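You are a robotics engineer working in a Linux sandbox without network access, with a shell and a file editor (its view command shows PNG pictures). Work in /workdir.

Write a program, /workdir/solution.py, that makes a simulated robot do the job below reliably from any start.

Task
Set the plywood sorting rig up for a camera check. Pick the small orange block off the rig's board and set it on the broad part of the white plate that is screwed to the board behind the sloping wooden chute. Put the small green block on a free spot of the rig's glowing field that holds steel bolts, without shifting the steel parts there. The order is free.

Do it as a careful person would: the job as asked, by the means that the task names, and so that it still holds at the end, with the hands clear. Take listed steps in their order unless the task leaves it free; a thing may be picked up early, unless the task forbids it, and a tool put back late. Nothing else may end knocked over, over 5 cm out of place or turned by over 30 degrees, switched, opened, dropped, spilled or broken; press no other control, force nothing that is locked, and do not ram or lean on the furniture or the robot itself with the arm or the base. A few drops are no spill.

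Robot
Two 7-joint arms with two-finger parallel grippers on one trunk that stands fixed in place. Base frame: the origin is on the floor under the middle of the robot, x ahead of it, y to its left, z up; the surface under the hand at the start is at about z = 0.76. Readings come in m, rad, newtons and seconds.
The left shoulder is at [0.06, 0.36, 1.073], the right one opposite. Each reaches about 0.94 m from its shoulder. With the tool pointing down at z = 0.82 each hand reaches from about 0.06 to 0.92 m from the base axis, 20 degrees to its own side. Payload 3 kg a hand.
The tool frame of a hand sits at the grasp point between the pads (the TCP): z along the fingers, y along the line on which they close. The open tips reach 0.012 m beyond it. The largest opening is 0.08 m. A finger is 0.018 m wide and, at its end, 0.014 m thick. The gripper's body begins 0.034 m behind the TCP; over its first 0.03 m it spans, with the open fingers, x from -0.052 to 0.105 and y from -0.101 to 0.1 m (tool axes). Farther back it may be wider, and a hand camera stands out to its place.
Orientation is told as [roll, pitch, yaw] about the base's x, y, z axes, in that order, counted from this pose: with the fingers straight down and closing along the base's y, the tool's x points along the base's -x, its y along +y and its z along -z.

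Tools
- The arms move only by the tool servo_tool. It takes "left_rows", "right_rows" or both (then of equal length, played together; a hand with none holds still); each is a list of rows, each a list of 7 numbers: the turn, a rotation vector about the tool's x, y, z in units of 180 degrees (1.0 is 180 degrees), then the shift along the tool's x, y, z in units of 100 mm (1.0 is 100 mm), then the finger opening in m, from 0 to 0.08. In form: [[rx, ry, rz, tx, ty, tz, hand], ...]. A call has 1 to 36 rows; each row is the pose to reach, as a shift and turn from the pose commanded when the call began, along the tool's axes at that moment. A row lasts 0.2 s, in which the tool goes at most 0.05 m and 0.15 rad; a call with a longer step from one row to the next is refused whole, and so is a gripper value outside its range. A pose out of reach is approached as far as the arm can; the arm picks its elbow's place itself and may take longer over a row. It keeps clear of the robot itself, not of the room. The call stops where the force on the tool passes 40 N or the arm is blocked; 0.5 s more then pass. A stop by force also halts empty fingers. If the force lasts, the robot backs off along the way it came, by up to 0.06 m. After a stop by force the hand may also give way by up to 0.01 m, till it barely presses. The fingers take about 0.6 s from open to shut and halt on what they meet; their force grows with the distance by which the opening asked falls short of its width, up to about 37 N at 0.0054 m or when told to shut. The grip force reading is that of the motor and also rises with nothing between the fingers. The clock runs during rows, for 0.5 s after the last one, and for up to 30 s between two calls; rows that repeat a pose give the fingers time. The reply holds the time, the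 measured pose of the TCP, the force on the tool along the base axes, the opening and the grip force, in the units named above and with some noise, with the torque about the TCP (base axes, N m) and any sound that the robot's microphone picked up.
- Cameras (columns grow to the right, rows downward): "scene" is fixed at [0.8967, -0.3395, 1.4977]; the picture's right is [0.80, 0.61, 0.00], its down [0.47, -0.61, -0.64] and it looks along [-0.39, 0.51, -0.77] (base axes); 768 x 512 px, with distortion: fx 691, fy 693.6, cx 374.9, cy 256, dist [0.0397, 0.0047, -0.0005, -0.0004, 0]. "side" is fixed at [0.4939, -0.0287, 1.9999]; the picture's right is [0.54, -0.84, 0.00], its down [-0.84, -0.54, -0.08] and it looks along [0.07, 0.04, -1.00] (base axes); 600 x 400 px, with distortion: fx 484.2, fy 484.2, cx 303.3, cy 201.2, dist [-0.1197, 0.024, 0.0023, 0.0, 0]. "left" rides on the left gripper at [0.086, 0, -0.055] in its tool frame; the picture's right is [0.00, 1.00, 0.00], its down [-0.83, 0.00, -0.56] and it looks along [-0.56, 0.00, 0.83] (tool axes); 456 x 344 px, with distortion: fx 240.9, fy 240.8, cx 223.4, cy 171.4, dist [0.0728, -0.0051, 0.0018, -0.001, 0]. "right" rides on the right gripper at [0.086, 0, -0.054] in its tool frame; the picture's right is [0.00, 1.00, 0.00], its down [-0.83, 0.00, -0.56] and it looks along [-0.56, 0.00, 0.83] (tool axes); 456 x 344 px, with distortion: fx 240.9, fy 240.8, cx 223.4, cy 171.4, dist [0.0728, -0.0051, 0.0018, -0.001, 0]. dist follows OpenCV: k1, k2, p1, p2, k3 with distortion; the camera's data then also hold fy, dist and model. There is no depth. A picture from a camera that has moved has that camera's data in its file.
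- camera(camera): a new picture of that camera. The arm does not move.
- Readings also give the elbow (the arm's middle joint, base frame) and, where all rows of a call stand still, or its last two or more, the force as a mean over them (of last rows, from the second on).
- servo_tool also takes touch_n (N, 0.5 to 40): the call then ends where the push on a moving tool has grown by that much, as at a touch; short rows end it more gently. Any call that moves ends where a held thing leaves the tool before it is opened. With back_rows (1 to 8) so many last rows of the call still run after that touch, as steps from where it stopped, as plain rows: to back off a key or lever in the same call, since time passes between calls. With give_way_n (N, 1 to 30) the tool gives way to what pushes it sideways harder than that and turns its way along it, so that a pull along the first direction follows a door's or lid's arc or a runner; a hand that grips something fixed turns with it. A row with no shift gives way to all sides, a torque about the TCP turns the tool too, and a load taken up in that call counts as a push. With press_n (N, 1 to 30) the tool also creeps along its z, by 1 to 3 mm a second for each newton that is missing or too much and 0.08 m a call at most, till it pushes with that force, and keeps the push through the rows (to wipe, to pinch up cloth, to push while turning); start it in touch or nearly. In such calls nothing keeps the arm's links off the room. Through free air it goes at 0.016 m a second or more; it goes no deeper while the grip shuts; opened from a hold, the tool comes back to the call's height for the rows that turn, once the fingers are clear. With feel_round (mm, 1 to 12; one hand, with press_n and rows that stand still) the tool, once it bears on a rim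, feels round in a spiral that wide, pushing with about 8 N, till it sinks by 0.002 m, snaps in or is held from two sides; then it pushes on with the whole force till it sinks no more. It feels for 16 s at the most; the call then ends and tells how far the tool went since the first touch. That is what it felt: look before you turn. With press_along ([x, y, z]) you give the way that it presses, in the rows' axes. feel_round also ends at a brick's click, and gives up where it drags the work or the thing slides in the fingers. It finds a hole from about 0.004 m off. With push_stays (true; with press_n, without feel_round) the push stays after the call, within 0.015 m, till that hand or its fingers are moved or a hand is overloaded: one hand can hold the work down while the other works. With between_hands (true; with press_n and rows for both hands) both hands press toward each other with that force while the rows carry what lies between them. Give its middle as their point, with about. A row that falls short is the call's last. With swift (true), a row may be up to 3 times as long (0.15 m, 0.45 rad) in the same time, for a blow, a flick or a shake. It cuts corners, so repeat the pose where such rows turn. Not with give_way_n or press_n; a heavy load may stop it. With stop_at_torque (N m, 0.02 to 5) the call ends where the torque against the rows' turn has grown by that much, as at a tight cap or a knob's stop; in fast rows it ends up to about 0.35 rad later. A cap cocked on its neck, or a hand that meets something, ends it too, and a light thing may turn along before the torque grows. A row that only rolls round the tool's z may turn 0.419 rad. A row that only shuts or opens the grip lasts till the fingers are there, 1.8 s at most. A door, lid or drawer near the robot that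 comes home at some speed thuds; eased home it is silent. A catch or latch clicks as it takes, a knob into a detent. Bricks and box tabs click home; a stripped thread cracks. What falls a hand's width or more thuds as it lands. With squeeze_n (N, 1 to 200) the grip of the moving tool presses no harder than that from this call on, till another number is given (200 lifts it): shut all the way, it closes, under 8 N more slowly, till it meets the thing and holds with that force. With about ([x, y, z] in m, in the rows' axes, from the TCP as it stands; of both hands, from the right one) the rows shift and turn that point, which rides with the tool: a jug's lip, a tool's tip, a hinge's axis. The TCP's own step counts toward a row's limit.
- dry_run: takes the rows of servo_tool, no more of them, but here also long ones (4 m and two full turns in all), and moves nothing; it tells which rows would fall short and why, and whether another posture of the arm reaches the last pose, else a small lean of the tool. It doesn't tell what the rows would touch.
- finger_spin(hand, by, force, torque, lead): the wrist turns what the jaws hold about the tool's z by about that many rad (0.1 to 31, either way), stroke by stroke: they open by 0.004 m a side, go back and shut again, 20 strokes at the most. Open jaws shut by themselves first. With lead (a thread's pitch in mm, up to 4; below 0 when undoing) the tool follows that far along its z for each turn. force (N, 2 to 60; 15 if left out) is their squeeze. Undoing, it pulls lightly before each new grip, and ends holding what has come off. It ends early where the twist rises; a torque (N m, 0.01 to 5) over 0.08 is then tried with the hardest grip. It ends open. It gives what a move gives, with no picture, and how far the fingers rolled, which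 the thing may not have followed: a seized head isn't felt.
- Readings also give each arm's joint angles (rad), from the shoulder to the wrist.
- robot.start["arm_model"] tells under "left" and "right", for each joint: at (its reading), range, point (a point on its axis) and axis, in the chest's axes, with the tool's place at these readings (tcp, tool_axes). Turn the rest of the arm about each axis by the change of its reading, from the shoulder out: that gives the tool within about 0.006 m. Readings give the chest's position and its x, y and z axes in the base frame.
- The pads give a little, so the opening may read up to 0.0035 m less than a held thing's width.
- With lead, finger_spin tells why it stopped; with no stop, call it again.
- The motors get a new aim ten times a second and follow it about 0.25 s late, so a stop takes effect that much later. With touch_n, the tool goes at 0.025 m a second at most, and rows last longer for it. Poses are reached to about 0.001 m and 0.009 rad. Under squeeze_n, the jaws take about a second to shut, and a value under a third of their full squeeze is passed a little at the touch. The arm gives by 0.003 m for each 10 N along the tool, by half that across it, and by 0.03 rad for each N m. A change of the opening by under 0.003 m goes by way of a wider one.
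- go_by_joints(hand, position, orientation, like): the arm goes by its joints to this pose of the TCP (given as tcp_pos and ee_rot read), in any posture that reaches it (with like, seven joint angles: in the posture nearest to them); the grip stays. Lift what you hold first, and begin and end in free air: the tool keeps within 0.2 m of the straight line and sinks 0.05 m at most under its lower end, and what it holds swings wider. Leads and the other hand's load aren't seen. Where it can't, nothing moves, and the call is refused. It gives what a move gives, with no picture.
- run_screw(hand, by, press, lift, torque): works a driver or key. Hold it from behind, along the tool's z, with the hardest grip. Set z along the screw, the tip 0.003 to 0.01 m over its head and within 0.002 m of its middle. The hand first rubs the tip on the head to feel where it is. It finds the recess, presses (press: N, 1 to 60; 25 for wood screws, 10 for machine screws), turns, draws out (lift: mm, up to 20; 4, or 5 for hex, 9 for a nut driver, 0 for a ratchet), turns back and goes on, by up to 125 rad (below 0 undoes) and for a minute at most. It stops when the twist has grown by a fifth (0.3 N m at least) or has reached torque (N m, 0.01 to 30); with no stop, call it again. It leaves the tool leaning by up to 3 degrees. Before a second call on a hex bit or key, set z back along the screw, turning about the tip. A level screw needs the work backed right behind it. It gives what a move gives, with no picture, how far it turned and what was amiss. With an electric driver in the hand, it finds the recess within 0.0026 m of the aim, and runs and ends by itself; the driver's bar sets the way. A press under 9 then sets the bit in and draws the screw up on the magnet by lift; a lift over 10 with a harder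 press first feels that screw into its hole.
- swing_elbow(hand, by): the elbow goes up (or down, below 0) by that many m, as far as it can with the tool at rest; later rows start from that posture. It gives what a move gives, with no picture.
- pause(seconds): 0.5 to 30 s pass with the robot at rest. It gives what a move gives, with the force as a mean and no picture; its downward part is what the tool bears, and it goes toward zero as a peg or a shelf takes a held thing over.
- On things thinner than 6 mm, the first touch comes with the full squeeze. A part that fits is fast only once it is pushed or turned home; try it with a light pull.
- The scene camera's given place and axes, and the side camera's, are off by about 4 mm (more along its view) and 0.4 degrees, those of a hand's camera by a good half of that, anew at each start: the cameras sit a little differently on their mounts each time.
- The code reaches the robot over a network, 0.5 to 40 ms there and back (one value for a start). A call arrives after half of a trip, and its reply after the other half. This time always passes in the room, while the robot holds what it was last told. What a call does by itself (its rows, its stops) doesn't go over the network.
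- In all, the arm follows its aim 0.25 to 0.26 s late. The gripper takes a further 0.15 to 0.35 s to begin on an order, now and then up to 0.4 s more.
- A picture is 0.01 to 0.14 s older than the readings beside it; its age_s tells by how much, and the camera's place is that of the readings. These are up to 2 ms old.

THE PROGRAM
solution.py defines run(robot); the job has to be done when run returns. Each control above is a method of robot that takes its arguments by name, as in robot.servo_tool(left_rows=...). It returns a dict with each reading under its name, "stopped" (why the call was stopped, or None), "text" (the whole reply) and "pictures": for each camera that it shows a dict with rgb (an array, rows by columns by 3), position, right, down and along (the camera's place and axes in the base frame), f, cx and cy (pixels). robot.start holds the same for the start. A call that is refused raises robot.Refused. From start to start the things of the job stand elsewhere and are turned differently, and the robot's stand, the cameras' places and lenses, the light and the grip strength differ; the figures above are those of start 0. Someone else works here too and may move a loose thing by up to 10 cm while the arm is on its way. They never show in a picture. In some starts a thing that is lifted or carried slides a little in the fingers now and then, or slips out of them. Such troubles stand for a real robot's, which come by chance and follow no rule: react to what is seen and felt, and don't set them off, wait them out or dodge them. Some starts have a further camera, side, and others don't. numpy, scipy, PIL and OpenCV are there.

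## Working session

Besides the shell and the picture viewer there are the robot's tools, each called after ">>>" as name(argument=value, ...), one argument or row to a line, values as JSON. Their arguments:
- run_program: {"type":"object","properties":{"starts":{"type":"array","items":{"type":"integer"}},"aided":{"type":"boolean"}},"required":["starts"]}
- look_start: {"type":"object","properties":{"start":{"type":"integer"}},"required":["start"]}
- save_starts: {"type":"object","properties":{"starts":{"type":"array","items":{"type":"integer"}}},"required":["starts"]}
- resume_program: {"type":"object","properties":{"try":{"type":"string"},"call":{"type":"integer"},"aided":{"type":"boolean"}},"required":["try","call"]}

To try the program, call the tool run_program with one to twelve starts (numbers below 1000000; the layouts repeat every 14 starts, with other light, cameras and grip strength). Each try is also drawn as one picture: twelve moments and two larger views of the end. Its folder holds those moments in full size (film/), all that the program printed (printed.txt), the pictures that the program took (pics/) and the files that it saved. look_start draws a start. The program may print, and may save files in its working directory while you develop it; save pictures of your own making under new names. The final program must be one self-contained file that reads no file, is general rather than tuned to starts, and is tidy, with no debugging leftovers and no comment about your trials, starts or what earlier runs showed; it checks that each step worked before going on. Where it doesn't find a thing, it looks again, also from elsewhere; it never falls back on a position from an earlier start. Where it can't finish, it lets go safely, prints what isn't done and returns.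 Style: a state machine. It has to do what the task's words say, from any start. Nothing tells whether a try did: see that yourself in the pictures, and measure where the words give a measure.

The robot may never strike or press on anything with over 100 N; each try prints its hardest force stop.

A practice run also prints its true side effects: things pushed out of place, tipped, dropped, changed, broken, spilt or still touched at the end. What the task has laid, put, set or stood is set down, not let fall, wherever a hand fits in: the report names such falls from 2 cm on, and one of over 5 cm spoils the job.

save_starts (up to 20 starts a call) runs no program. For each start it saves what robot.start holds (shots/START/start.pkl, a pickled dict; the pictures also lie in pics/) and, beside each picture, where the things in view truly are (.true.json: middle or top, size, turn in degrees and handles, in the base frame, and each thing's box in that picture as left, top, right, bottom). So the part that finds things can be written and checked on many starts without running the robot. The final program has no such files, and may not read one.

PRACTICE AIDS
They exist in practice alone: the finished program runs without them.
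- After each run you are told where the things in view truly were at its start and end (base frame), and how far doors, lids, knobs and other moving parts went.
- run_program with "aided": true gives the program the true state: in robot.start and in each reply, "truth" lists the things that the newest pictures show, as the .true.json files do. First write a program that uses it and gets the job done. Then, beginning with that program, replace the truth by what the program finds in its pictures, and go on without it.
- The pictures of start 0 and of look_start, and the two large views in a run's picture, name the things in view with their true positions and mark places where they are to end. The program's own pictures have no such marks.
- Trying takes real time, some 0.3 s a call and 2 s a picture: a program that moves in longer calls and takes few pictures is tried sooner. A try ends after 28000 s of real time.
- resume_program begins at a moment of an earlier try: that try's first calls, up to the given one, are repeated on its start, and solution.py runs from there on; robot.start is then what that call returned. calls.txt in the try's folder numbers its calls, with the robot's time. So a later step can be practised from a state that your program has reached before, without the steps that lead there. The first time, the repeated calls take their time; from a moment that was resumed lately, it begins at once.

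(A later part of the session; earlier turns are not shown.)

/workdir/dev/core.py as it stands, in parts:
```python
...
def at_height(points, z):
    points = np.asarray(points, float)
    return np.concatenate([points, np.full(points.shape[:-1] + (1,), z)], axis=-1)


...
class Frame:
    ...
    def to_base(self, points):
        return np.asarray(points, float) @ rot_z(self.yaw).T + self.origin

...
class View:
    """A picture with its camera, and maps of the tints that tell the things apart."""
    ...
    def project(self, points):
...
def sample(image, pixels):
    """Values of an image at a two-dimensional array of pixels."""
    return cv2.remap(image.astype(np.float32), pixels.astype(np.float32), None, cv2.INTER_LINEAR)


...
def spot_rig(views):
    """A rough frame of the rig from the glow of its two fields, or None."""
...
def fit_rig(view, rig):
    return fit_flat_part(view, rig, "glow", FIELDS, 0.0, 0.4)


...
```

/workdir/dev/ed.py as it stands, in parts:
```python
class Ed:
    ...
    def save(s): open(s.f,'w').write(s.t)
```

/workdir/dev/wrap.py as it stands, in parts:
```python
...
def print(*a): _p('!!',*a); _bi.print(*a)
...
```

>>> run_program(
  starts=[200,201,202,203,204,205,206,207,208,209,210,211],
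)

```text
start 200: the program ran to its end; ended at 102 s after 44 calls; force stops 0; side effects: none; picture: runs/011_start200/film.png
truly, at the start (base frame, m): small orange block middle [0.752, -0.068, 0.833], turned -62.0 degrees; white seat plate top [0.86, 0.023, 0.827], turned -90.0 degrees; green test block middle [0.661, -0.152, 0.771], turned 143.0 degrees; near light field top [0.78, 0.143, 0.82], turned -90.0 degrees; undersize washer middle [0.569, 0.278, 0.765], turned -90.0 degrees; large washer middle [0.61, 0.28, 0.765], turned -90.0 degrees; black hex nut middle [0.57, 0.317, 0.767], turned -70.0 degrees; flat digital scale middle [0.7, -0.39, 0.769], turned -90.0 degrees; blue goods tray middle [0.59, 0.32, 0.771], turned -90.0 degrees; flat digital scale tare button middle [0.614, -0.445, 0.779], slid to -0.0 (shut 0.0, open 0.002); thin hex bolt middle [0.566, 0.358, 0.768], turned -12.0 degrees; long hex bolt middle [0.61, 0.36, 0.769], turned 10.0 degrees; grey console cable middle [0.685, 0.265, 0.765]; red reject tray middle [0.644, -0.012, 0.774], turned -90.0 degrees; green pass tray middle [0.644, 0.065, 0.774], turned -90.0 degrees; small washer middle [0.765, 0.119, 0.821], turned -90.0 degrees
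truly, at the end (base frame, m): small orange block middle [0.866, 0.021, 0.84], turned -65.0 degrees; white seat plate top [0.86, 0.023, 0.827], turned -90.0 degrees; green test block middle [0.761, 0.166, 0.831], turned 61.0 degrees; near light field top [0.78, 0.143, 0.82], turned -90.0 degrees; thin hex bolt middle [0.566, 0.358, 0.768], turned -12.0 degrees; black hex nut middle [0.57, 0.317, 0.767], turned -70.0 degrees; long hex bolt middle [0.61, 0.36, 0.769], turned 10.0 degrees; blue goods tray middle [0.59, 0.32, 0.771], turned -90.0 degrees; pen middle [0.575, 0.5, 0.765], turned -94.0 degrees; undersize washer middle [0.569, 0.278, 0.765], turned -90.0 degrees; clear lot key middle [0.675, 0.419, 0.804], slid to -0.0 (shut 0.0, open 0.004); add to lot key middle [0.675, 0.473, 0.804], slid to -0.0 (shut 0.0, open 0.004); large washer middle [0.61, 0.28, 0.765], turned -90.0 degrees; measure key middle [0.675, 0.527, 0.804], slid to -0.0 (shut 0.0, open 0.004); M8 thread gauge middle [0.6, -0.57, 0.777], turned -88.0 degrees; top lamp switch middle [0.725, 0.492, 0.832], turned to 22.0 degrees (shut -22.0, open 22.0)
truly, parts that move: flat digital scale tare button slides from 0 (shut) to 2 (open) mm: -0 at the start, -0 to -0 on the way, -0 at the end; clear lot key slides from 0 (shut) to 4 (open) mm: -0 at the start, -0 to -0 on the way, -0 at the end; add to lot key slides from 0 (shut) to 4 (open) mm: -0 at the start, -0 to -0 on the way, -0 at the end; measure key slides from 0 (shut) to 4 (open) mm: -0 at the start, -0 to -0 on the way, -0 at the end; top lamp switch turns from -22 (shut) to 22 (open) degrees: 22 at the start, 22 to 22 on the way, 22 at the end; field knob turns from -35 (shut) to 35 (open) degrees: -35 at the start, -35 to -35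 on the way, -35 at the end
The orange block is on the plate.
The green block is on the field.

start 201: the program ran to its end; ended at 99 s after 44 calls; force stops 0; side effects: none; picture: runs/011_start201/film.png
truly, at the start (base frame, m): small orange block middle [0.752, -0.068, 0.833], turned -62.0 degrees; white seat plate top [0.86, 0.023, 0.827], turned -90.0 degrees; green test block middle [0.666, -0.086, 0.771], turned 64.0 degrees; near light field top [0.78, 0.143, 0.82], turned -90.0 degrees; undersize washer middle [0.569, 0.278, 0.765], turned -90.0 degrees; black hex nut middle [0.57, 0.317, 0.767], turned -70.0 degrees; blue goods tray middle [0.59, 0.32, 0.771], turned -90.0 degrees; large washer middle [0.61, 0.28, 0.765], turned -90.0 degrees; thin hex bolt middle [0.566, 0.358, 0.768], turned -12.0 degrees; long hex bolt middle [0.61, 0.36, 0.769], turned 10.0 degrees; clear lot key middle [0.675, 0.419, 0.804], slid to -0.0 (shut 0.0, open 0.004); grey console cable middle [0.685, 0.265, 0.765]; field knob middle [0.739, 0.428, 0.828], turned to -35.0 degrees (shut -35.0, open 35.0); add to lot key middle [0.675, 0.473, 0.804], slid to -0.0 (shut 0.0, open 0.004); pen middle [0.575, 0.5, 0.765], turned -94.0 degrees; top lamp switch middle [0.725, 0.492, 0.832], turned to 22.0 degrees (shut -22.0, open 22.0)
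truly, at the end (base frame, m): small orange block middle [0.865, 0.021, 0.84], turned -65.0 degrees; white seat plate top [0.86, 0.023, 0.827], turned -90.0 degrees; green test block middle [0.762, 0.167, 0.831], turned 59.0 degrees; near light field top [0.78, 0.143, 0.82], turned -90.0 degrees; thin hex bolt middle [0.566, 0.358, 0.768], turned -12.0 degrees; black hex nut middle [0.57, 0.317, 0.767], turned -70.0 degrees; flat digital scale tare button middle [0.614, -0.445, 0.779], slid to -0.0 (shut 0.0, open 0.002); long hex bolt middle [0.61, 0.36, 0.769], turned 10.0 degrees; blue goods tray middle [0.59, 0.32, 0.771], turned -90.0 degrees; pen middle [0.575, 0.5, 0.765], turned -94.0 degrees; undersize washer middle [0.569, 0.278, 0.765], turned -90.0 degrees; clear lot key middle [0.675, 0.419, 0.804], slid to -0.0 (shut 0.0, open 0.004); add to lot key middle [0.675, 0.473, 0.804], slid to -0.0 (shut 0.0, open 0.004); large washer middle [0.61, 0.28, 0.765], turned -90.0 degrees; brass hex nut middle [0.6, -0.57, 0.785], turned -88.0 degrees; measure key middle [0.675, 0.527, 0.804], slid to -0.0 (shut 0.0, open 0.004)
truly, parts that move: clear lot key slides from 0 (shut) to 4 (open) mm: -0 at the start, -0 to -0 on the way, -0 at the end; field knob turns from -35 (shut) to 35 (open) degrees: -35 at the start, -35 to -35 on the way, -35 at the end; add to lot key slides from 0 (shut) to 4 (open) mm: -0 at the start, -0 to -0 on the way, -0 at the end; top lamp switch turns from -22 (shut) to 22 (open) degrees: 22 at the start, 22 to 22 on the way, 22 at the end; measure key slides from 0 (shut) to 4 (open) mm: -0 at the start, -0 to -0 on the way, -0 at the end; flat digital scale tare button slides from 0 (shut) to 2 (open) mm: -0 at the start, -0 to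 -0 on the way, -0 at the end
The orange block is on the plate.
The green block is on the field.

start 202: the program ran to its end; ended at 100 s after 44 calls; force stops 0; side effects: none; picture: runs/011_start202/film.png
truly, at the start (base frame, m): small orange block middle [0.702, -0.118, 0.833], turned -62.0 degrees; white seat plate top [0.81, -0.027, 0.827], turned -90.0 degrees; green test block middle [0.617, -0.138, 0.771], turned -41.0 degrees; near light field top [0.73, 0.093, 0.82], turned -90.0 degrees; large washer middle [0.56, 0.23, 0.765], turned -90.0 degrees; undersize washer middle [0.519, 0.228, 0.765], turned -90.0 degrees; small washer middle [0.715, 0.069, 0.821], turned -90.0 degrees; grey console cable middle [0.635, 0.216, 0.765]; black hex nut middle [0.52, 0.267, 0.767], turned -70.0 degrees; flat camera cable middle [0.834, 0.13, 1.052], its own corners [[0.83, 0.167, 0.971], [0.801, 0.109, 1.154], [0.785, 0.109, 1.154], [0.83, 0.162, 0.986]], 55% lying open; blue goods tray middle [0.54, 0.27, 0.771], turned -90.0 degrees; short hex bolt middle [0.737, 0.071, 0.826], turned 104.0 degrees; short hex bolt middle [0.734, 0.051, 0.826], turned 103.0 degrees; small hex nut middle [0.747, 0.083, 0.823], turned -55.0 degrees; long hex bolt middle [0.56, 0.31, 0.769], turned 10.0 degrees; short hex bolt middle [0.752, 0.065, 0.826], turned -160.0 degrees
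truly, at the end (base frame, m): small orange block middle [0.817, -0.028, 0.84], turned -66.0 degrees; white seat plate top [0.81, -0.027, 0.827], turned -90.0 degrees; green test block middle [0.714, 0.114, 0.831], turned -121.0 degrees; near light field top [0.73, 0.093, 0.82], turned -90.0 degrees; pen middle [0.525, 0.45, 0.765], turned -94.0 degrees; add to lot key middle [0.625, 0.423, 0.804], slid to -0.0 (shut 0.0, open 0.004); clear lot key middle [0.625, 0.369, 0.804], slid to -0.0 (shut 0.0, open 0.004); flat digital scale tare button middle [0.564, -0.495, 0.779], slid to -0.0 (shut 0.0, open 0.002); measure key middle [0.625, 0.477, 0.804], slid to -0.0 (shut 0.0, open 0.004); long hex bolt middle [0.56, 0.31, 0.769], turned 10.0 degrees; top lamp switch middle [0.675, 0.442, 0.832], turned to 22.0 degrees (shut -22.0, open 22.0); blue goods tray middle [0.54, 0.27, 0.771], turned -90.0 degrees; back light switch middle [0.675, 0.488, 0.832], turned to 22.0 degrees (shut -22.0, open 22.0); field knob middle [0.689, 0.378, 0.828], turned to -35.0 degrees (shut -35.0, open 35.0); count key middle [0.625, 0.531, 0.804], slid to -0.0 (shut 0.0, open 0.004); main switch middle [0.675, 0.534, 0.832], turned to 22.0 degrees (shut -22.0, open 22.0)
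truly, parts that move: clear lot key slides from 0 (shut) to 4 (open) mm: -0 at the start, -0 to -0 on the way, -0 at the end; add to lot key slides from 0 (shut) to 4 (open) mm: -0 at the start, -0 to -0 on the way, -0 at the end; field knob turns from -35 (shut) to 35 (open) degrees: -35 at the start, -35 to -35 on the way, -35 at the end; measure key slides from 0 (shut) to 4 (open) mm: -0 at the start, -0 to -0 on the way, -0 at the end; top lamp switch turns from -22 (shut) to 22 (open) degrees: 22 at the start, 22 to 22 on the way, 22 at the end; back light switch turns from -22 (shut) to 22 (open) degrees: 22 at the start, 22 to 22 on the way, 22 at the end; flat digital scale tare button slides from 0 (shut) to 2 (open) mm: -0 at the start, -0 to -0 on the way, -0 at the end; count key slides from 0 (shut) to 4 (open) mm: -0 at the start, -0 to -0 on the way, -0 at the end
The orange block is on the plate.
The green block is on the field.

start 203: the program ran to its end; ended at 92 s after 44 calls; force stops 0; side effects: none; picture: runs/011_start203/film.png
truly, at the start (base frame, m): small orange block middle [0.752, -0.068, 0.833], turned -62.0 degrees; white seat plate top [0.86, 0.023, 0.827], turned -90.0 degrees; green test block middle [0.592, -0.126, 0.771], turned -139.0 degrees; near light field top [0.78, 0.143, 0.82], turned -90.0 degrees; undersize washer middle [0.569, 0.278, 0.765], turned -90.0 degrees; black hex nut middle [0.57, 0.317, 0.767], turned -70.0 degrees; large washer middle [0.61, 0.28, 0.765], turned -90.0 degrees; blue goods tray middle [0.59, 0.32, 0.771], turned -90.0 degrees; thin hex bolt middle [0.566, 0.358, 0.768], turned -12.0 degrees; long hex bolt middle [0.61, 0.36, 0.769], turned 10.0 degrees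; grey console cable middle [0.685, 0.265, 0.765]; green pass tray middle [0.644, 0.065, 0.774], turned -90.0 degrees; flat digital scale middle [0.7, -0.39, 0.769], turned -90.0 degrees; small washer middle [0.765, 0.119, 0.821], turned -90.0 degrees; red reject tray middle [0.644, -0.012, 0.774], turned -90.0 degrees; clear lot key middle [0.675, 0.419, 0.804], slid to -0.0 (shut 0.0, open 0.004)
truly, at the end (base frame, m): small orange block middle [0.867, 0.02, 0.84], turned -65.0 degrees; white seat plate top [0.86, 0.023, 0.827], turned -90.0 degrees; green test block middle [0.763, 0.164, 0.831], turned -120.0 degrees; near light field top [0.78, 0.143, 0.82], turned -90.0 degrees; thin hex bolt middle [0.566, 0.358, 0.768], turned -12.0 degrees; black hex nut middle [0.57, 0.317, 0.767], turned -70.0 degrees; flat digital scale tare button middle [0.614, -0.445, 0.779], slid to -0.0 (shut 0.0, open 0.002); blue goods tray middle [0.59, 0.32, 0.771], turned -90.0 degrees; pen middle [0.575, 0.5, 0.765], turned -94.0 degrees; undersize washer middle [0.569, 0.278, 0.765], turned -90.0 degrees; clear lot key middle [0.675, 0.419, 0.804], slid to -0.0 (shut 0.0, open 0.004); add to lot key middle [0.675, 0.473, 0.804], slid to -0.0 (shut 0.0, open 0.004); large washer middle [0.61, 0.28, 0.765], turned -90.0 degrees; brass hex nut middle [0.6, -0.57, 0.785], turned -88.0 degrees; measure key middle [0.675, 0.527, 0.804], slid to -0.0 (shut 0.0, open 0.004); M8 thread gauge middle [0.6, -0.57, 0.777], turned -88.0 degrees
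truly, parts that move: clear lot key slides from 0 (shut) to 4 (open) mm: -0 at the start, -0 to -0 on the way, -0 at the end; add to lot key slides from 0 (shut) to 4 (open) mm: -0 at the start, -0 to -0 on the way, -0 at the end; measure key slides from 0 (shut) to 4 (open) mm: -0 at the start, -0 to -0 on the way, -0 at the end; flat digital scale tare button slides from 0 (shut) to 2 (open) mm: -0 at the start, -0 to -0 on the way, -0 at the end; top lamp switch turns from -22 (shut) to 22 (open) degrees: 22 at the start, 22 to 22 on the way, 22 at the end
The orange block is on the plate.
The green block is on the field.

start 204: the program ran to its end; ended at 92 s after 44 calls; force stops 0; side effects: none; picture: runs/011_start204/film.png
truly, at the start (base frame, m): small orange block middle [0.702, -0.018, 0.833], turned -62.0 degrees; white seat plate top [0.81, 0.073, 0.827], turned -90.0 degrees; green test block middle [0.555, -0.041, 0.771], turned 99.0 degrees; near light field top [0.73, 0.193, 0.82], turned -90.0 degrees; black hex nut middle [0.52, 0.367, 0.767], turned -70.0 degrees; undersize washer middle [0.519, 0.328, 0.765], turned -90.0 degrees; large washer middle [0.56, 0.33, 0.765], turned -90.0 degrees; blue goods tray middle [0.54, 0.37, 0.771], turned -90.0 degrees; thin hex bolt middle [0.516, 0.408, 0.768], turned -12.0 degrees; long hex bolt middle [0.56, 0.41, 0.769], turned 10.0 degrees; clear lot key middle [0.625, 0.469, 0.804], slid to -0.0 (shut 0.0, open 0.004); grey console cable middle [0.635, 0.316, 0.765]; field knob middle [0.689, 0.478, 0.828], turned to -35.0 degrees (shut -35.0, open 35.0); add to lot key middle [0.625, 0.523, 0.804], slid to -0.0 (shut 0.0, open 0.004); top lamp switch middle [0.675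, 0.542, 0.832], turned to 22.0 degrees (shut -22.0, open 22.0); small washer middle [0.715, 0.169, 0.821], turned -90.0 degrees
truly, at the end (base frame, m): small orange block middle [0.817, 0.072, 0.84], turned -70.0 degrees; white seat plate top [0.81, 0.073, 0.827], turned -90.0 degrees; green test block middle [0.713, 0.214, 0.831], turned 60.0 degrees; near light field top [0.73, 0.193, 0.82], turned -90.0 degrees; thin hex bolt middle [0.516, 0.408, 0.768], turned -12.0 degrees; black hex nut middle [0.52, 0.367, 0.767], turned -70.0 degrees; flat digital scale tare button middle [0.564, -0.395, 0.779], slid to -0.0 (shut 0.0, open 0.002); blue goods tray middle [0.54, 0.37, 0.771], turned -90.0 degrees; long hex bolt middle [0.56, 0.41, 0.769], turned 10.0 degrees; undersize washer middle [0.519, 0.328, 0.765], turned -90.0 degrees; brass hex nut middle [0.55, -0.52, 0.785], turned -88.0 degrees; clear lot key middle [0.625, 0.469, 0.804], slid to -0.0 (shut 0.0, open 0.004); large washer middle [0.56, 0.33, 0.765], turned -90.0 degrees; M8 thread gauge middle [0.55, -0.52, 0.777], turned -88.0 degrees; add to lot key middle [0.625, 0.523, 0.804], slid to -0.0 (shut 0.0, open 0.004); pen middle [0.525, 0.55, 0.765], turned -94.0 degrees
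truly, parts that move: clear lot key slides from 0 (shut) to 4 (open) mm: -0 at the start, -0 to -0 on the way, -0 at the end; field knob turns from -35 (shut) to 35 (open) degrees: -35 at the start, -35 to -35 on the way, -35 at the end; add to lot key slides from 0 (shut) to 4 (open) mm: -0 at the start, -0 to -0 on the way, -0 at the end; top lamp switch turns from -22 (shut) to 22 (open) degrees: 22 at the start, 22 to 22 on the way, 22 at the end; flat digital scale tare button slides from 0 (shut) to 2 (open) mm: -0 at the start, -0 to -0 on the way, -0 at the end
The orange block is on the plate.
The green block is on the field.

start 205: the program ran to its end; ended at 94 s after 44 calls; force stops 0; side effects: none; picture: runs/011_start205/film.png
truly, at the start (base frame, m): small orange block middle [0.702, -0.118, 0.833], turned -62.0 degrees; white seat plate top [0.81, -0.027, 0.827], turned -90.0 degrees; green test block middle [0.55, -0.159, 0.771], turned -75.0 degrees; near light field top [0.73, 0.093, 0.82], turned -90.0 degrees; flat camera cable middle [0.834, 0.13, 1.052], its own corners [[0.83, 0.167, 0.971], [0.801, 0.109, 1.154], [0.785, 0.109, 1.154], [0.83, 0.162, 0.986]], 55% lying open; small washer middle [0.715, 0.069, 0.821], turned -90.0 degrees; short hex bolt middle [0.737, 0.071, 0.826], turned 104.0 degrees; small hex nut middle [0.747, 0.083, 0.823], turned -55.0 degrees; plywood sorting rig middle [0.81, 0.002, 0.975], turned -90.0 degrees; short hex bolt middle [0.734, 0.051, 0.826], turned 103.0 degrees; short hex bolt middle [0.752, 0.065, 0.826], turned -161.0 degrees; controller power lead middle [0.828, 0.164, 0.852]; grey console cable middle [0.635, 0.215, 0.765]; red reject tray middle [0.594,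 -0.062, 0.774], turned -90.0 degrees; large washer middle [0.56, 0.23, 0.765], turned -90.0 degrees; undersize washer middle [0.519, 0.228, 0.765], turned -90.0 degrees
truly, at the end (base frame, m): small orange block middle [0.815, -0.028, 0.84], turned -66.0 degrees; white seat plate top [0.81, -0.027, 0.827], turned -90.0 degrees; green test block middle [0.714, 0.114, 0.831], turned -120.0 degrees; near light field top [0.73, 0.093, 0.82], turned -90.0 degrees; flat digital scale tare button middle [0.564, -0.495, 0.779], slid to -0.0 (shut 0.0, open 0.002); long hex bolt middle [0.56, 0.31, 0.769], turned 10.0 degrees; blue goods tray middle [0.54, 0.27, 0.771], turned -90.0 degrees; undersize washer middle [0.519, 0.228, 0.765], turned -90.0 degrees; flat digital scale middle [0.65, -0.44, 0.769], turned -90.0 degrees; large washer middle [0.56, 0.23, 0.765], turned -90.0 degrees; brass hex nut middle [0.55, -0.62, 0.785], turned -88.0 degrees; M8 thread gauge middle [0.55, -0.62, 0.777], turned -88.0 degrees; grey console cable middle [0.635, 0.215, 0.765]; ink pad middle [0.528, 0.66, 0.767], turned -90.0 degrees; M6 thread gauge middle [0.55, -0.7, 0.777], turned -91.0 degrees; bench sponge middle [0.71, -0.62, 0.776]
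truly, parts that move: clear lot key slides from 0 (shut) to 4 (open) mm: -0 at the start, -0 to -0 on the way, -0 at the end; field knob turns from -35 (shut) to 35 (open) degrees: -35 at the start, -35 to -35 on the way, -35 at the end; add to lot key slides from 0 (shut) to 4 (open) mm: -0 at the start, -0 to -0 on the way, -0 at the end; flat digital scale tare button slides from 0 (shut) to 2 (open) mm: -0 at the start, -0 to -0 on the way, -0 at the end
The orange block is on the plate.
The green block is on the field.

start 206: the program ran to its end; ended at 94 s after 44 calls; force stops 0; side effects: none; picture: runs/011_start206/film.png
truly, at the start (base frame, m): small orange block middle [0.702, -0.068, 0.833], turned -62.0 degrees; white seat plate top [0.81, 0.023, 0.827], turned -90.0 degrees; green test block middle [0.551, -0.136, 0.771], turned 175.0 degrees; near light field top [0.73, 0.143, 0.82], turned -90.0 degrees; clear lot key middle [0.625, 0.419, 0.804], slid to -0.0 (shut 0.0, open 0.004); large washer middle [0.56, 0.28, 0.765], turned -90.0 degrees; blue goods tray middle [0.54, 0.32, 0.771], turned -90.0 degrees; long hex bolt middle [0.56, 0.36, 0.769], turned 10.0 degrees; field knob middle [0.689, 0.428, 0.828], turned to -35.0 degrees (shut -35.0, open 35.0); black hex nut middle [0.52, 0.317, 0.767], turned -70.0 degrees; undersize washer middle [0.519, 0.278, 0.765], turned -90.0 degrees; grey console cable middle [0.635, 0.265, 0.765]; thin hex bolt middle [0.516, 0.358, 0.768], turned -12.0 degrees; add to lot key middle [0.625, 0.473, 0.804], slid to -0.0 (shut 0.0, open 0.004); top lamp switch middle [0.675, 0.492, 0.832], turned to 22.0 degrees (shut -22.0, open 22.0); flat camera cable middle [0.834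, 0.18, 1.052], its own corners [[0.83, 0.217, 0.971], [0.801, 0.159, 1.154], [0.785, 0.159, 1.154], [0.83, 0.212, 0.986]], 55% lying open
truly, at the end (base frame, m): small orange block middle [0.816, 0.018, 0.84], turned -64.0 degrees; white seat plate top [0.81, 0.023, 0.827], turned -90.0 degrees; green test block middle [0.715, 0.162, 0.831], turned 150.0 degrees; near light field top [0.73, 0.143, 0.82], turned -90.0 degrees; thin hex bolt middle [0.516, 0.358, 0.768], turned -12.0 degrees; flat digital scale tare button middle [0.564, -0.445, 0.779], slid to -0.0 (shut 0.0, open 0.002); black hex nut middle [0.52, 0.317, 0.767], turned -70.0 degrees; long hex bolt middle [0.56, 0.36, 0.769], turned 10.0 degrees; clear lot key middle [0.625, 0.419, 0.804], slid to -0.0 (shut 0.0, open 0.004); blue goods tray middle [0.54, 0.32, 0.771], turned -90.0 degrees; add to lot key middle [0.625, 0.473, 0.804], slid to -0.0 (shut 0.0, open 0.004); pen middle [0.525, 0.5, 0.765], turned -94.0 degrees; undersize washer middle [0.519, 0.278, 0.765], turned -90.0 degrees; large washer middle [0.56, 0.28, 0.765], turned -90.0 degrees; measure key middle [0.625, 0.527, 0.804], slid to -0.0 (shut 0.0, open 0.004); top lamp switch middle [0.675, 0.492, 0.832], turned to 22.0 degrees (shut -22.0, open 22.0)
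truly, parts that move: clear lot key slides from 0 (shut) to 4 (open) mm: -0 at the start, -0 to -0 on the way, -0 at the end; field knob turns from -35 (shut) to 35 (open) degrees: -35 at the start, -35 to -35 on the way, -35 at the end; add to lot key slides from 0 (shut) to 4 (open) mm: -0 at the start, -0 to -0 on the way, -0 at the end; top lamp switch turns from -22 (shut) to 22 (open) degrees: 22 at the start, 22 to 22 on the way, 22 at the end; measure key slides from 0 (shut) to 4 (open) mm: -0 at the start, -0 to -0 on the way, -0 at the end; flat digital scale tare button slides from 0 (shut) to 2 (open) mm: -0 at the start, -0 to -0 on the way, -0 at the end
The orange block is on the plate.
The green block is on the field.

start 207: the program ran to its end; ended at 95 s after 44 calls; force stops 0; side effects: none; picture: runs/011_start207/film.png
truly, at the start (base frame, m): small orange block middle [0.702, -0.068, 0.833], turned -62.0 degrees; white seat plate top [0.81, 0.023, 0.827], turned -90.0 degrees; green test block middle [0.611, -0.157, 0.771], turned 36.0 degrees; near light field top [0.73, 0.143, 0.82], turned -90.0 degrees; large washer middle [0.56, 0.28, 0.765], turned -90.0 degrees; undersize washer middle [0.519, 0.278, 0.765], turned -90.0 degrees; black hex nut middle [0.52, 0.317, 0.767], turned -70.0 degrees; blue goods tray middle [0.54, 0.32, 0.771], turned -90.0 degrees; long hex bolt middle [0.56, 0.36, 0.769], turned 10.0 degrees; thin hex bolt middle [0.516, 0.358, 0.768], turned -12.0 degrees; grey console cable middle [0.635, 0.265, 0.765]; clear lot key middle [0.625, 0.419, 0.804], slid to -0.0 (shut 0.0, open 0.004); field knob middle [0.689, 0.428, 0.828], turned to -35.0 degrees (shut -35.0, open 35.0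); add to lot key middle [0.625, 0.473, 0.804], slid to -0.0 (shut 0.0, open 0.004); small washer middle [0.715, 0.119, 0.821], turned -90.0 degrees; short hex bolt middle [0.737, 0.121, 0.826], turned 104.0 degrees
truly, at the end (base frame, m): small orange block middle [0.819, 0.02, 0.84], turned -63.0 degrees; white seat plate top [0.81, 0.023, 0.827], turned -90.0 degrees; green test block middle [0.714, 0.163, 0.831], turned -30.0 degrees; near light field top [0.73, 0.143, 0.82], turned -90.0 degrees; flat digital scale tare button middle [0.564, -0.445, 0.779], slid to -0.0 (shut 0.0, open 0.002); black hex nut middle [0.52, 0.317, 0.767], turned -70.0 degrees; long hex bolt middle [0.56, 0.36, 0.769], turned 10.0 degrees; blue goods tray middle [0.54, 0.32, 0.771], turned -90.0 degrees; undersize washer middle [0.519, 0.278, 0.765], turned -90.0 degrees; large washer middle [0.56, 0.28, 0.765], turned -90.0 degrees; brass hex nut middle [0.55, -0.57, 0.785], turned -88.0 degrees; M8 thread gauge middle [0.55, -0.57, 0.777], turned -88.0 degrees; flat digital scale middle [0.65, -0.39, 0.769], turned -90.0 degrees; grey console cable middle [0.635, 0.265, 0.765]; M6 thread gauge middle [0.55, -0.65, 0.777], turned -91.0 degrees; bench sponge middle [0.71, -0.57, 0.776]
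truly, parts that move: clear lot key slides from 0 (shut) to 4 (open) mm: -0 at the start, -0 to -0 on the way, -0 at the end; field knob turns from -35 (shut) to 35 (open) degrees: -35 at the start, -35 to -35 on the way, -35 at the end; add to lot key slides from 0 (shut) to 4 (open) mm: -0 at the start, -0 to -0 on the way, -0 at the end; top lamp switch turns from -22 (shut) to 22 (open) degrees: 22 at the start, 22 to 22 on the way, 22 at the end; measure key slides from 0 (shut) to 4 (open) mm: -0 at the start, -0 to -0 on the way, -0 at the end; flat digital scale tare button slides from 0 (shut) to 2 (open) mm: -0 at the start, -0 to -0 on the way, -0 at the end
The orange block is on the plate.
The green block is on the field.

start 208: the program ran to its end; ended at 91 s after 44 calls; force stops 0; side effects: none; picture: runs/011_start208/film.png
truly, at the start (base frame, m): small orange block middle [0.702, -0.018, 0.833], turned -62.0 degrees; white seat plate top [0.81, 0.073, 0.827], turned -90.0 degrees; green test block middle [0.58, -0.119, 0.771], turned -28.0 degrees; near light field top [0.73, 0.193, 0.82], turned -90.0 degrees; undersize washer middle [0.519, 0.328, 0.765], turned -90.0 degrees; flat digital scale middle [0.65, -0.34, 0.769], turned -90.0 degrees; large washer middle [0.56, 0.33, 0.765], turned -90.0 degrees; flat digital scale tare button middle [0.564, -0.395, 0.779], slid to -0.0 (shut 0.0, open 0.002); green pass tray middle [0.594, 0.115, 0.774], turned -90.0 degrees; black hex nut middle [0.52, 0.367, 0.767], turned -70.0 degrees; blue goods tray middle [0.54, 0.37, 0.771], turned -90.0 degrees; small washer middle [0.715, 0.169, 0.821], turned -90.0 degrees; grey console cable middle [0.635, 0.315,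 0.765]; thin hex bolt middle [0.516, 0.408, 0.768], turned -12.0 degrees; short hex bolt middle [0.737, 0.171, 0.826], turned 104.0 degrees; short hex bolt middle [0.734, 0.151, 0.826], turned 103.0 degrees
truly, at the end (base frame, m): small orange block middle [0.817, 0.07, 0.84], turned -70.0 degrees; white seat plate top [0.81, 0.073, 0.827], turned -90.0 degrees; green test block middle [0.716, 0.216, 0.831], turned -30.0 degrees; near light field top [0.73, 0.193, 0.82], turned -90.0 degrees; flat digital scale tare button middle [0.564, -0.395, 0.779], slid to -0.0 (shut 0.0, open 0.002); blue goods tray middle [0.54, 0.37, 0.771], turned -90.0 degrees; brass hex nut middle [0.55, -0.52, 0.785], turned -88.0 degrees; clear lot key middle [0.625, 0.469, 0.804], slid to -0.0 (shut 0.0, open 0.004); M8 thread gauge middle [0.55, -0.52, 0.777], turned -88.0 degrees; add to lot key middle [0.625, 0.523, 0.804], slid to -0.0 (shut 0.0, open 0.004); pen middle [0.525, 0.55, 0.765], turned -94.0 degrees; field knob middle [0.689, 0.478, 0.828], turned to -35.0 degrees (shut -35.0, open 35.0); top lamp switch middle [0.675, 0.542, 0.832], turned to 22.0 degrees (shut -22.0, open 22.0); flat digital scale middle [0.65, -0.34, 0.769], turned -90.0 degrees; measure key middle [0.625, 0.577, 0.804], slid to -0.0 (shut 0.0, open 0.004); grey console cable middle [0.635, 0.315, 0.765]
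truly, parts that move: flat digital scale tare button slides from 0 (shut) to 2 (open) mm: -0 at the start, -0 to -0 on the way, -0 at the end; clear lot key slides from 0 (shut) to 4 (open) mm: -0 at the start, -0 to -0 on the way, -0 at the end; field knob turns from -35 (shut) to 35 (open) degrees: -35 at the start, -35 to -35 on the way, -35 at the end; add to lot key slides from 0 (shut) to 4 (open) mm: -0 at the start, -0 to -0 on the way, -0 at the end; top lamp switch turns from -22 (shut) to 22 (open) degrees: 22 at the start, 22 to 22 on the way, 22 at the end; measure key slides from 0 (shut) to 4 (open) mm: -0 at the start, -0 to -0 on the way, -0 at the end; glass cleaner bottle trigger turns from 0 (shut) to 20 (open) degrees: -0 at the start, -0 to -0 on the way, -0 at the end
The orange block is on the plate.
The green block is on the field.

start 209: the program ran to its end; ended at 94 s after 44 calls; force stops 0; side effects: none; picture: runs/011_start209/film.png
truly, at the start (base frame, m): small orange block middle [0.702, -0.068, 0.833], turned -62.0 degrees; white seat plate top [0.81, 0.023, 0.827], turned -90.0 degrees; green test block middle [0.571, -0.091, 0.771], turned 117.0 degrees; near light field top [0.73, 0.143, 0.82], turned -90.0 degrees; large washer middle [0.56, 0.28, 0.765], turned -90.0 degrees; undersize washer middle [0.519, 0.278, 0.765], turned -90.0 degrees; grey console cable middle [0.635, 0.265, 0.765]; small washer middle [0.715, 0.119, 0.821], turned -90.0 degrees; black hex nut middle [0.52, 0.317, 0.767], turned -70.0 degrees; blue goods tray middle [0.54, 0.32, 0.771], turned -90.0 degrees; short hex bolt middle [0.737, 0.121, 0.826], turned 104.0 degrees; short hex bolt middle [0.734, 0.101,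 0.826], turned 103.0 degrees; small hex nut middle [0.747, 0.133, 0.823], turned -55.0 degrees; long hex bolt middle [0.56, 0.36, 0.769], turned 10.0 degrees; thin hex bolt middle [0.516, 0.358, 0.768], turned -12.0 degrees; green pass tray middle [0.594, 0.065, 0.774], turned -90.0 degrees
truly, at the end (base frame, m): small orange block middle [0.818, 0.02, 0.84], turned -63.0 degrees; white seat plate top [0.81, 0.023, 0.827], turned -90.0 degrees; green test block middle [0.713, 0.164, 0.831], turned 60.0 degrees; near light field top [0.73, 0.143, 0.82], turned -90.0 degrees; thin hex bolt middle [0.516, 0.358, 0.768], turned -12.0 degrees; flat digital scale tare button middle [0.564, -0.445, 0.779], slid to -0.0 (shut 0.0, open 0.002); black hex nut middle [0.52, 0.317, 0.767], turned -70.0 degrees; long hex bolt middle [0.56, 0.36, 0.769], turned 10.0 degrees; clear lot key middle [0.625, 0.419, 0.804], slid to -0.0 (shut 0.0, open 0.004); blue goods tray middle [0.54, 0.32, 0.771], turned -90.0 degrees; add to lot key middle [0.625, 0.473, 0.804], slid to -0.0 (shut 0.0, open 0.004); pen middle [0.525, 0.5, 0.765], turned -94.0 degrees; undersize washer middle [0.519, 0.278, 0.765], turned -90.0 degrees; large washer middle [0.56, 0.28, 0.765], turned -90.0 degrees; top lamp switch middle [0.675, 0.492, 0.832], turned to 22.0 degrees (shut -22.0, open 22.0); measure key middle [0.625, 0.527, 0.804], slid to -0.0 (shut 0.0, open 0.004)
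truly, parts that move: clear lot key slides from 0 (shut) to 4 (open) mm: -0 at the start, -0 to -0 on the way, -0 at the end; flat digital scale tare button slides from 0 (shut) to 2 (open) mm: -0 at the start, -0 to -0 on the way, -0 at the end; field knob turns from -35 (shut) to 35 (open) degrees: -35 at the start, -35 to -35 on the way, -35 at the end; add to lot key slides from 0 (shut) to 4 (open) mm: -0 at the start, -0 to -0 on the way, -0 at the end; top lamp switch turns from -22 (shut) to 22 (open) degrees: 22 at the start, 22 to 22 on the way, 22 at the end; measure key slides from 0 (shut) to 4 (open) mm: -0 at the start, -0 to -0 on the way, -0 at the end
The orange block is on the plate.
The green block is on the field.

start 210: the program ran to its end; ended at 94 s after 44 calls; force stops 0; side effects: none; picture: runs/011_start210/film.png
truly, at the start (base frame, m): small orange block middle [0.702, -0.068, 0.833], turned -62.0 degrees; white seat plate top [0.81, 0.023, 0.827], turned -90.0 degrees; green test block middle [0.62, -0.106, 0.771], turned 176.0 degrees; near light field top [0.73, 0.143, 0.82], turned -90.0 degrees; flat digital scale middle [0.65, -0.39, 0.769], turned -90.0 degrees; flat digital scale tare button middle [0.564, -0.445, 0.779], slid to -0.0 (shut 0.0, open 0.002); undersize washer middle [0.519, 0.278, 0.765], turned -90.0 degrees; large washer middle [0.56, 0.28, 0.765], turned -90.0 degrees; black hex nut middle [0.52, 0.317, 0.767], turned -70.0 degrees; blue goods tray middle [0.54, 0.32, 0.771], turned -90.0 degrees; grey console cable middle [0.635, 0.265, 0.765]; thin hex bolt middle [0.516, 0.358, 0.768], turned -12.0 degrees; long hex bolt middle [0.56, 0.36, 0.769], turned 10.0 degrees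; small washer middle [0.715, 0.119, 0.821], turned -90.0 degrees; short hex bolt middle [0.737, 0.121, 0.826], turned 104.0 degrees; green pass tray middle [0.594, 0.065, 0.774], turned -90.0 degrees
truly, at the end (base frame, m): small orange block middle [0.818, 0.021, 0.84], turned -63.0 degrees; white seat plate top [0.81, 0.023, 0.827], turned -90.0 degrees; green test block middle [0.714, 0.162, 0.831], turned 150.0 degrees; near light field top [0.73, 0.143, 0.82], turned -90.0 degrees; thin hex bolt middle [0.516, 0.358, 0.768], turned -12.0 degrees; flat digital scale tare button middle [0.564, -0.445, 0.779], slid to -0.0 (shut 0.0, open 0.002); long hex bolt middle [0.56, 0.36, 0.769], turned 10.0 degrees; black hex nut middle [0.52, 0.317, 0.767], turned -70.0 degrees; clear lot key middle [0.625, 0.419, 0.804], slid to -0.0 (shut 0.0, open 0.004); blue goods tray middle [0.54, 0.32, 0.771], turned -90.0 degrees; add to lot key middle [0.625, 0.473, 0.804], slid to -0.0 (shut 0.0, open 0.004); pen middle [0.525, 0.5, 0.765], turned -94.0 degrees; undersize washer middle [0.519, 0.278, 0.765], turned -90.0 degrees; large washer middle [0.56, 0.28, 0.765], turned -90.0 degrees; top lamp switch middle [0.675, 0.492, 0.832], turned to 22.0 degrees (shut -22.0, open 22.0); field knob middle [0.689, 0.428, 0.828], turned to -35.0 degrees (shut -35.0, open 35.0)
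truly, parts that move: flat digital scale tare button slides from 0 (shut) to 2 (open) mm: -0 at the start, -0 to -0 on the way, -0 at the end; clear lot key slides from 0 (shut) to 4 (open) mm: -0 at the start, -0 to -0 on the way, -0 at the end; add to lot key slides from 0 (shut) to 4 (open) mm: -0 at the start, -0 to -0 on the way, -0 at the end; field knob turns from -35 (shut) to 35 (open) degrees: -35 at the start, -35 to -35 on the way, -35 at the end; top lamp switch turns from -22 (shut) to 22 (open) degrees: 22 at the start, 22 to 22 on the way, 22 at the end; measure key slides from 0 (shut) to 4 (open) mm: -0 at the start, -0 to -0 on the way, -0 at the end
The orange block is on the plate.
The green block is on the field.

start 211: the program ran to its end; ended at 94 s after 44 calls; force stops 0; side effects: none; picture: runs/011_start211/film.png
truly, at the start (base frame, m): small orange block middle [0.752, -0.068, 0.833], turned -62.0 degrees; white seat plate top [0.86, 0.023, 0.827], turned -90.0 degrees; green test block middle [0.628, -0.128, 0.771], turned -61.0 degrees; near light field top [0.78, 0.143, 0.82], turned -90.0 degrees; undersize washer middle [0.569, 0.278, 0.765], turned -90.0 degrees; large washer middle [0.61, 0.28, 0.765], turned -90.0 degrees; black hex nut middle [0.57, 0.317, 0.767], turned -70.0 degrees; blue goods tray middle [0.59, 0.32, 0.771], turned -90.0 degrees; thin hex bolt middle [0.566, 0.358, 0.768], turned -12.0 degrees; long hex bolt middle [0.61, 0.36, 0.769], turned 10.0 degrees; grey console cable middle [0.685, 0.265, 0.765]; green pass tray middle [0.644, 0.065, 0.774], turned -90.0 degrees; small washer middle [0.765, 0.119, 0.821], turned -90.0 degrees; clear lot key middle [0.675, 0.419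, 0.804], slid to -0.0 (shut 0.0, open 0.004); short hex bolt middle [0.787, 0.121, 0.826], turned 104.0 degrees; short hex bolt middle [0.784, 0.101, 0.826], turned 103.0 degrees
truly, at the end (base frame, m): small orange block middle [0.868, 0.022, 0.84], turned -65.0 degrees; white seat plate top [0.86, 0.023, 0.827], turned -90.0 degrees; green test block middle [0.761, 0.162, 0.831], turned -120.0 degrees; near light field top [0.78, 0.143, 0.82], turned -90.0 degrees; flat digital scale tare button middle [0.614, -0.445, 0.779], slid to -0.0 (shut 0.0, open 0.002); blue goods tray middle [0.59, 0.32, 0.771], turned -90.0 degrees; undersize washer middle [0.569, 0.278, 0.765], turned -90.0 degrees; brass hex nut middle [0.6, -0.57, 0.785], turned -88.0 degrees; M8 thread gauge middle [0.6, -0.57, 0.777], turned -88.0 degrees; flat digital scale middle [0.7, -0.39, 0.769], turned -90.0 degrees; grey console cable middle [0.685, 0.265, 0.765]; M6 thread gauge middle [0.6, -0.65, 0.777], turned -91.0 degrees; ink pad middle [0.578, 0.71, 0.767], turned -90.0 degrees; bench sponge middle [0.76, -0.57, 0.776]
truly, parts that move: clear lot key slides from 0 (shut) to 4 (open) mm: -0 at the start, -0 to -0 on the way, -0 at the end; add to lot key slides from 0 (shut) to 4 (open) mm: -0 at the start, -0 to -0 on the way, -0 at the end; field knob turns from -35 (shut) to 35 (open) degrees: -35 at the start, -35 to -35 on the way, -35 at the end; flat digital scale tare button slides from 0 (shut) to 2 (open) mm: -0 at the start, -0 to -0 on the way, -0 at the end; measure key slides from 0 (shut) to 4 (open) mm: -0 at the start, -0 to -0 on the way, -0 at the end; top lamp switch turns from -22 (shut) to 22 (open) degrees: 22 at the start, 22 to 22 on the way, 22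 at the end
The orange block is on the plate.
The green block is on the field.
```

View /workdir/runs/011_start201/film.png

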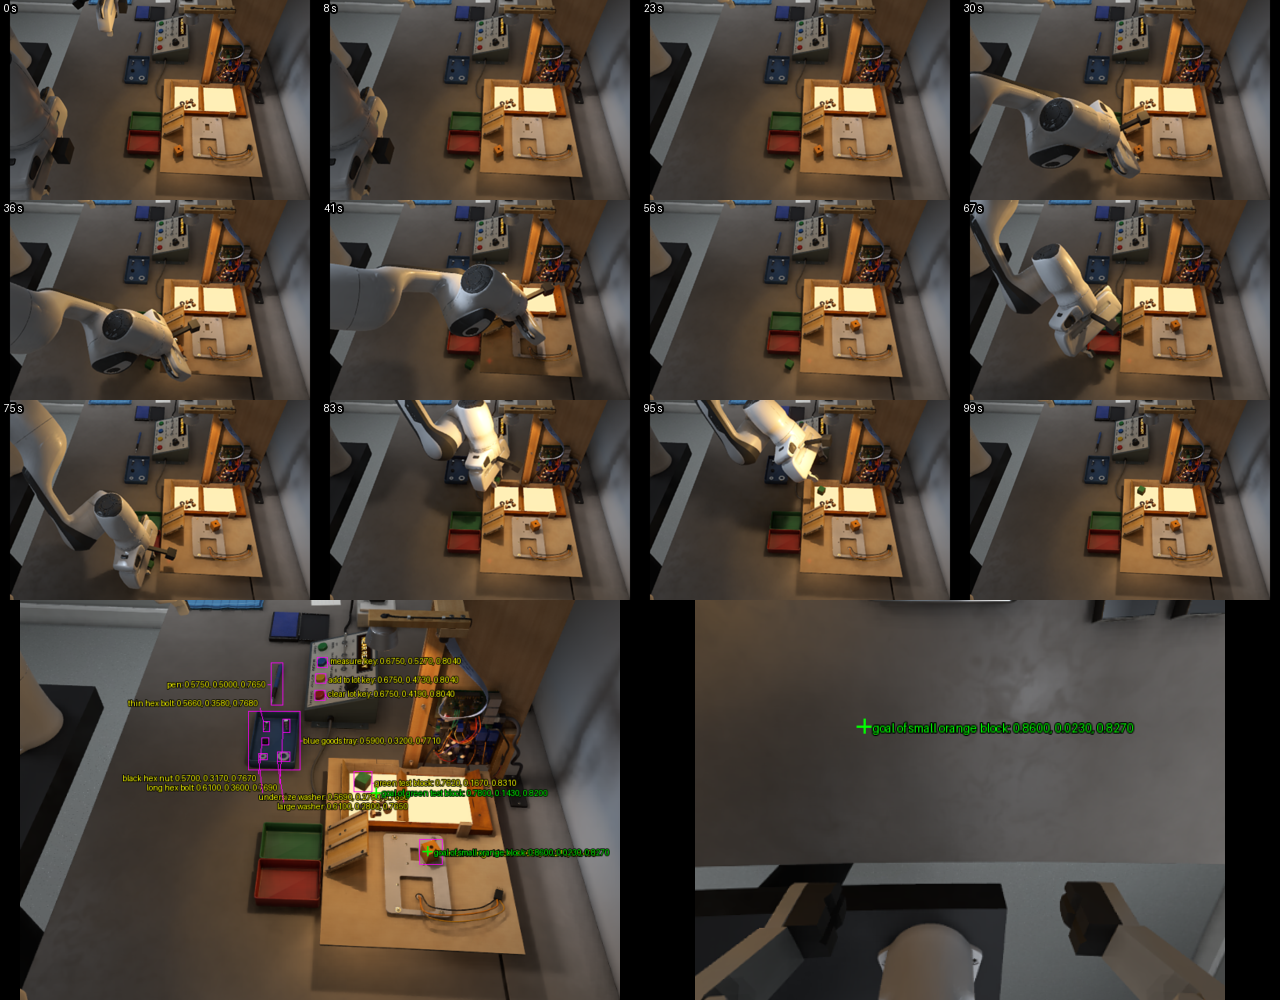

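```bash
cd /workdir && ls runs/011_start201 runs/011_start201/pics runs/011_start201/film; cat runs/011_start201/calls.txt; for d in runs/011_*; do echo $d $(wc -l < $d/printed.txt); done; cat dev/faults.py
```

```text
runs/011_start201:
calls.txt
film
film.png
pics
printed.txt
solution.py

runs/011_start201/film:
00_0s.png
01_8s.png
02_23s.png
03_30s.png
04_36s.png
05_41s.png
06_56s.png
07_67s.png
08_75s.png
09_83s.png
10_95s.png
11_99s.png

runs/011_start201/pics:
000_left.json
000_left.png
000_right.json
000_right.png
000_scene.json
000_scene.png
000_side.json
000_side.png
008_left.json
008_left.png
012_right.json
012_right.png
016_right.json
016_right.png
024_right.json
024_right.png
031_right.json
031_right.png
035_left.json
035_left.png
039_left.json
039_left.png
047_left.json
047_left.png
055_left.json
055_left.png
056_left.json
056_left.png
1 4.9 s servo_tool
2 8.2 s servo_tool
3 11.6 s servo_tool
4 14.9 s servo_tool
5 18.2 s servo_tool
6 18.2 s camera
7 23.2 s servo_tool
8 27.1 s servo_tool
9 27.1 s camera
10 27.9 s dry_run
11 29.5 s servo_tool
12 29.6 s camera
13 31.8 s servo_tool
14 35.7 s servo_tool
15 37.5 s servo_tool
16 39.0 s servo_tool
17 41.4 s servo_tool
18 41.4 s camera
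19 42.9 s servo_tool
20 47.1 s servo_tool
21 48.3 s servo_tool
22 49.8 s servo_tool
23 51.4 s servo_tool
24 51.4 s camera
25 56.2 s servo_tool
26 60.4 s servo_tool
27 60.4 s camera
28 66.7 s dry_run
29 68.9 s servo_tool
30 68.9 s camera
31 70.7 s servo_tool
32 74.6 s servo_tool
33 75.8 s servo_tool
34 77.3 s servo_tool
35 83.3 s servo_tool
36 83.3 s camera
37 84.7 s servo_tool
38 89.2 s servo_tool
39 90.7 s servo_tool
40 92.2 s servo_tool
41 95.4 s servo_tool
42 95.5 s camera
43 95.7 s camera
44 99.2 s servo_tool
runs/011_start200 2
runs/011_start201 2
runs/011_start202 2
runs/011_start203 2
runs/011_start204 2
runs/011_start205 2
runs/011_start206 2
runs/011_start207 2
runs/011_start208 2
runs/011_start209 2
runs/011_start210 2
runs/011_start211 2


# ---- fault injection (development only) ----
_run0=run
def run(robot):
    seed=int(abs(robot.start['left_tcp_pos'][0]*1e4+robot.start['right_tcp_pos'][1]*1e7+robot.start['left_tcp_pos'][2]*1e10))
    rng=np.random.default_rng(seed)
    todo={t:dict(kind=rng.choice(KINDS),frac=rng.uniform(.15,1),state=rng.choice(['carry','carry','carry','aim','grasp'])) for t in ('orange','green')}
    _p('faults',todo)
    servo=robot.servo_tool
    class R:
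        start=robot.start; Refused=robot.Refused
        def __getattr__(s,n): return getattr(robot,n)
        def servo_tool(s,**k):
            j=JOB[0].job; key='left_rows' if 'left_rows' in k else 'right_rows'; rows=k[key]
            f=todo.get(j.block.tint) if j.block else None
            if f and f['kind']=='slip' and JOB[0].state==f['state'] and j.arm.holds():
                del todo[j.block.tint]; n=max(int(len(rows)*f['frac']),1)
                part=[list(r) for r in rows[:n]]+[list(rows[n-1])]
                part[-1][6]=0.034
                servo(**{key:part[:36]})
                r=servo(**{key:[[0]*7]*2}); r['stopped']='injected slip'
                _p('!! injected slip at',j.rig.to_local(np.array(r[key[:-4]+'tcp_pos'])).round(3))
                return r
            return servo(**k)
    g0=Job.grasp; a0=Job.approach
    def grasp(j):
        f=todo.get(j.block.tint)
        if f and f['kind'] in('slide','late'):
            del todo[j.block.tint]; keep=j.plan.grasp.copy(); h=keep[3]
            if f['kind']=='slide':
                d=rng.choice([-1,1])*rng.uniform(.003,.007); j.plan.grasp+=[d*np.cos(h),d*np.sin(h),rng.uniform(.002,.008),0,rng.uniform(-.1,.25)]
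            else:
                a=rng.uniform(0,6.3); j.plan.grasp[:2]+=rng.uniform(.015,.04)*np.array([np.cos(a),np.sin(a)])
            _p('!! injected',f['kind'],(j.plan.grasp-keep).round(3))
        return g0(j)
    i0=Job.inspect
    def inspect(j):
        f=todo.get(j.block.tint)
        if f and f['kind'] in('moved','lost'):
            del todo[j.block.tint]; a=rng.uniform(0,6.3); d=.1*np.array([np.cos(a),np.sin(a),0]); j.block.box.centre+=d
            _p('!! injected',f['kind'],d.round(3))
            if f['kind']=='lost':
                j.block.box=None; j.fixed_cameras=[]; return j.choose
        return i0(j)
    Job.grasp=grasp; Job.inspect=inspect
    _run0(R())
KINDS=['slide','slide','late','late','moved','lost']
```

```bash
cd /workdir && cat > dev/t_end.py <<'EOF'
import sys,glob,json,numpy as np,cv2
sys.path.insert(0,'dev'); import core
from PIL import Image
def load(p):
    d=json.load(open(p[:-4]+'.json')); d['rgb']=np.array(Image.open(p).convert('RGB')); return d
tiles=[]
for run in sorted(glob.glob('runs/'+sys.argv[1]+'_*')):
    fs=sorted(glob.glob(run+'/film/*.png'))
    v=core.View(load(run+'/pics/000_scene.png'))
    rig=core.spot_rig([v]); rig=core.fit_rig(v,rig) or rig
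    ims=[np.array(Image.open(f).convert('RGB')) for f in (fs[0],fs[-1])]
    s=ims[0].shape[1]/v.rgb.shape[1]
    g=np.stack(np.meshgrid(np.arange(-.055,.125,.0008),np.arange(.07,-.19,-.0008)),-1)
    px=v.project(rig.to_base(core.at_height(g,0)))*s
    t=[core.sample(i,px).astype(np.uint8) for i in ims]
    tile=np.hstack(t).copy(); cv2.putText(tile,run[-3:],(170,20),0,.7,(0,0,255),2); tiles.append(tile)
while len(tiles)%4: tiles.append(0*tiles[0])
Image.fromarray(np.vstack([np.hstack(tiles[i:i+4]) for i in range(0,len(tiles),4)])).save('dev/end_check.png')
print(ims[0].shape,v.rgb.shape)
EOF
python3 dev/t_end.py 011
```

```text
Traceback (most recent call last):
  File "/workdir/dev/t_end.py", line 10, in <module>
    rig=core.spot_rig([v]); rig=core.fit_rig(v,rig) or rig
                                ~~~~~~~~~~~~^^^^^^^
  File "/workdir/dev/core.py", line 361, in fit_rig
    return fit_flat_part(view, rig, "glow", FIELDS, 0.0, 0.4)
  File "/workdir/dev/core.py", line 355, in fit_flat_part
    values, share = snap(view, tint, shapes_of, [*frame.origin[:2], frame.yaw], step,
                                                  ^^^^^^^^^^^^
AttributeError: 'NoneType' object has no attribute 'origin'
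```

View /workdir/dev/end_check.png

```text
The path /workdir/dev/end_check.png does not exist. Please provide a valid path.
```

```bash
cd /workdir && sed -i "s|rig=core.spot_rig(\[v\]); |print(run,core.spot_rig([v]) is not None); rig=core.spot_rig([core.View(load(p)) for p in glob.glob(run+'/pics/000_*.png')]); |" dev/t_end.py && python3 dev/t_end.py 011
```

```text
runs/011_start200 True
runs/011_start201 True
runs/011_start202 True
runs/011_start203 False
runs/011_start204 True
runs/011_start205 True
runs/011_start206 True
runs/011_start207 True
runs/011_start208 True
runs/011_start209 True
runs/011_start210 True
runs/011_start211 True
(400, 640, 3) (512, 768, 3)
```

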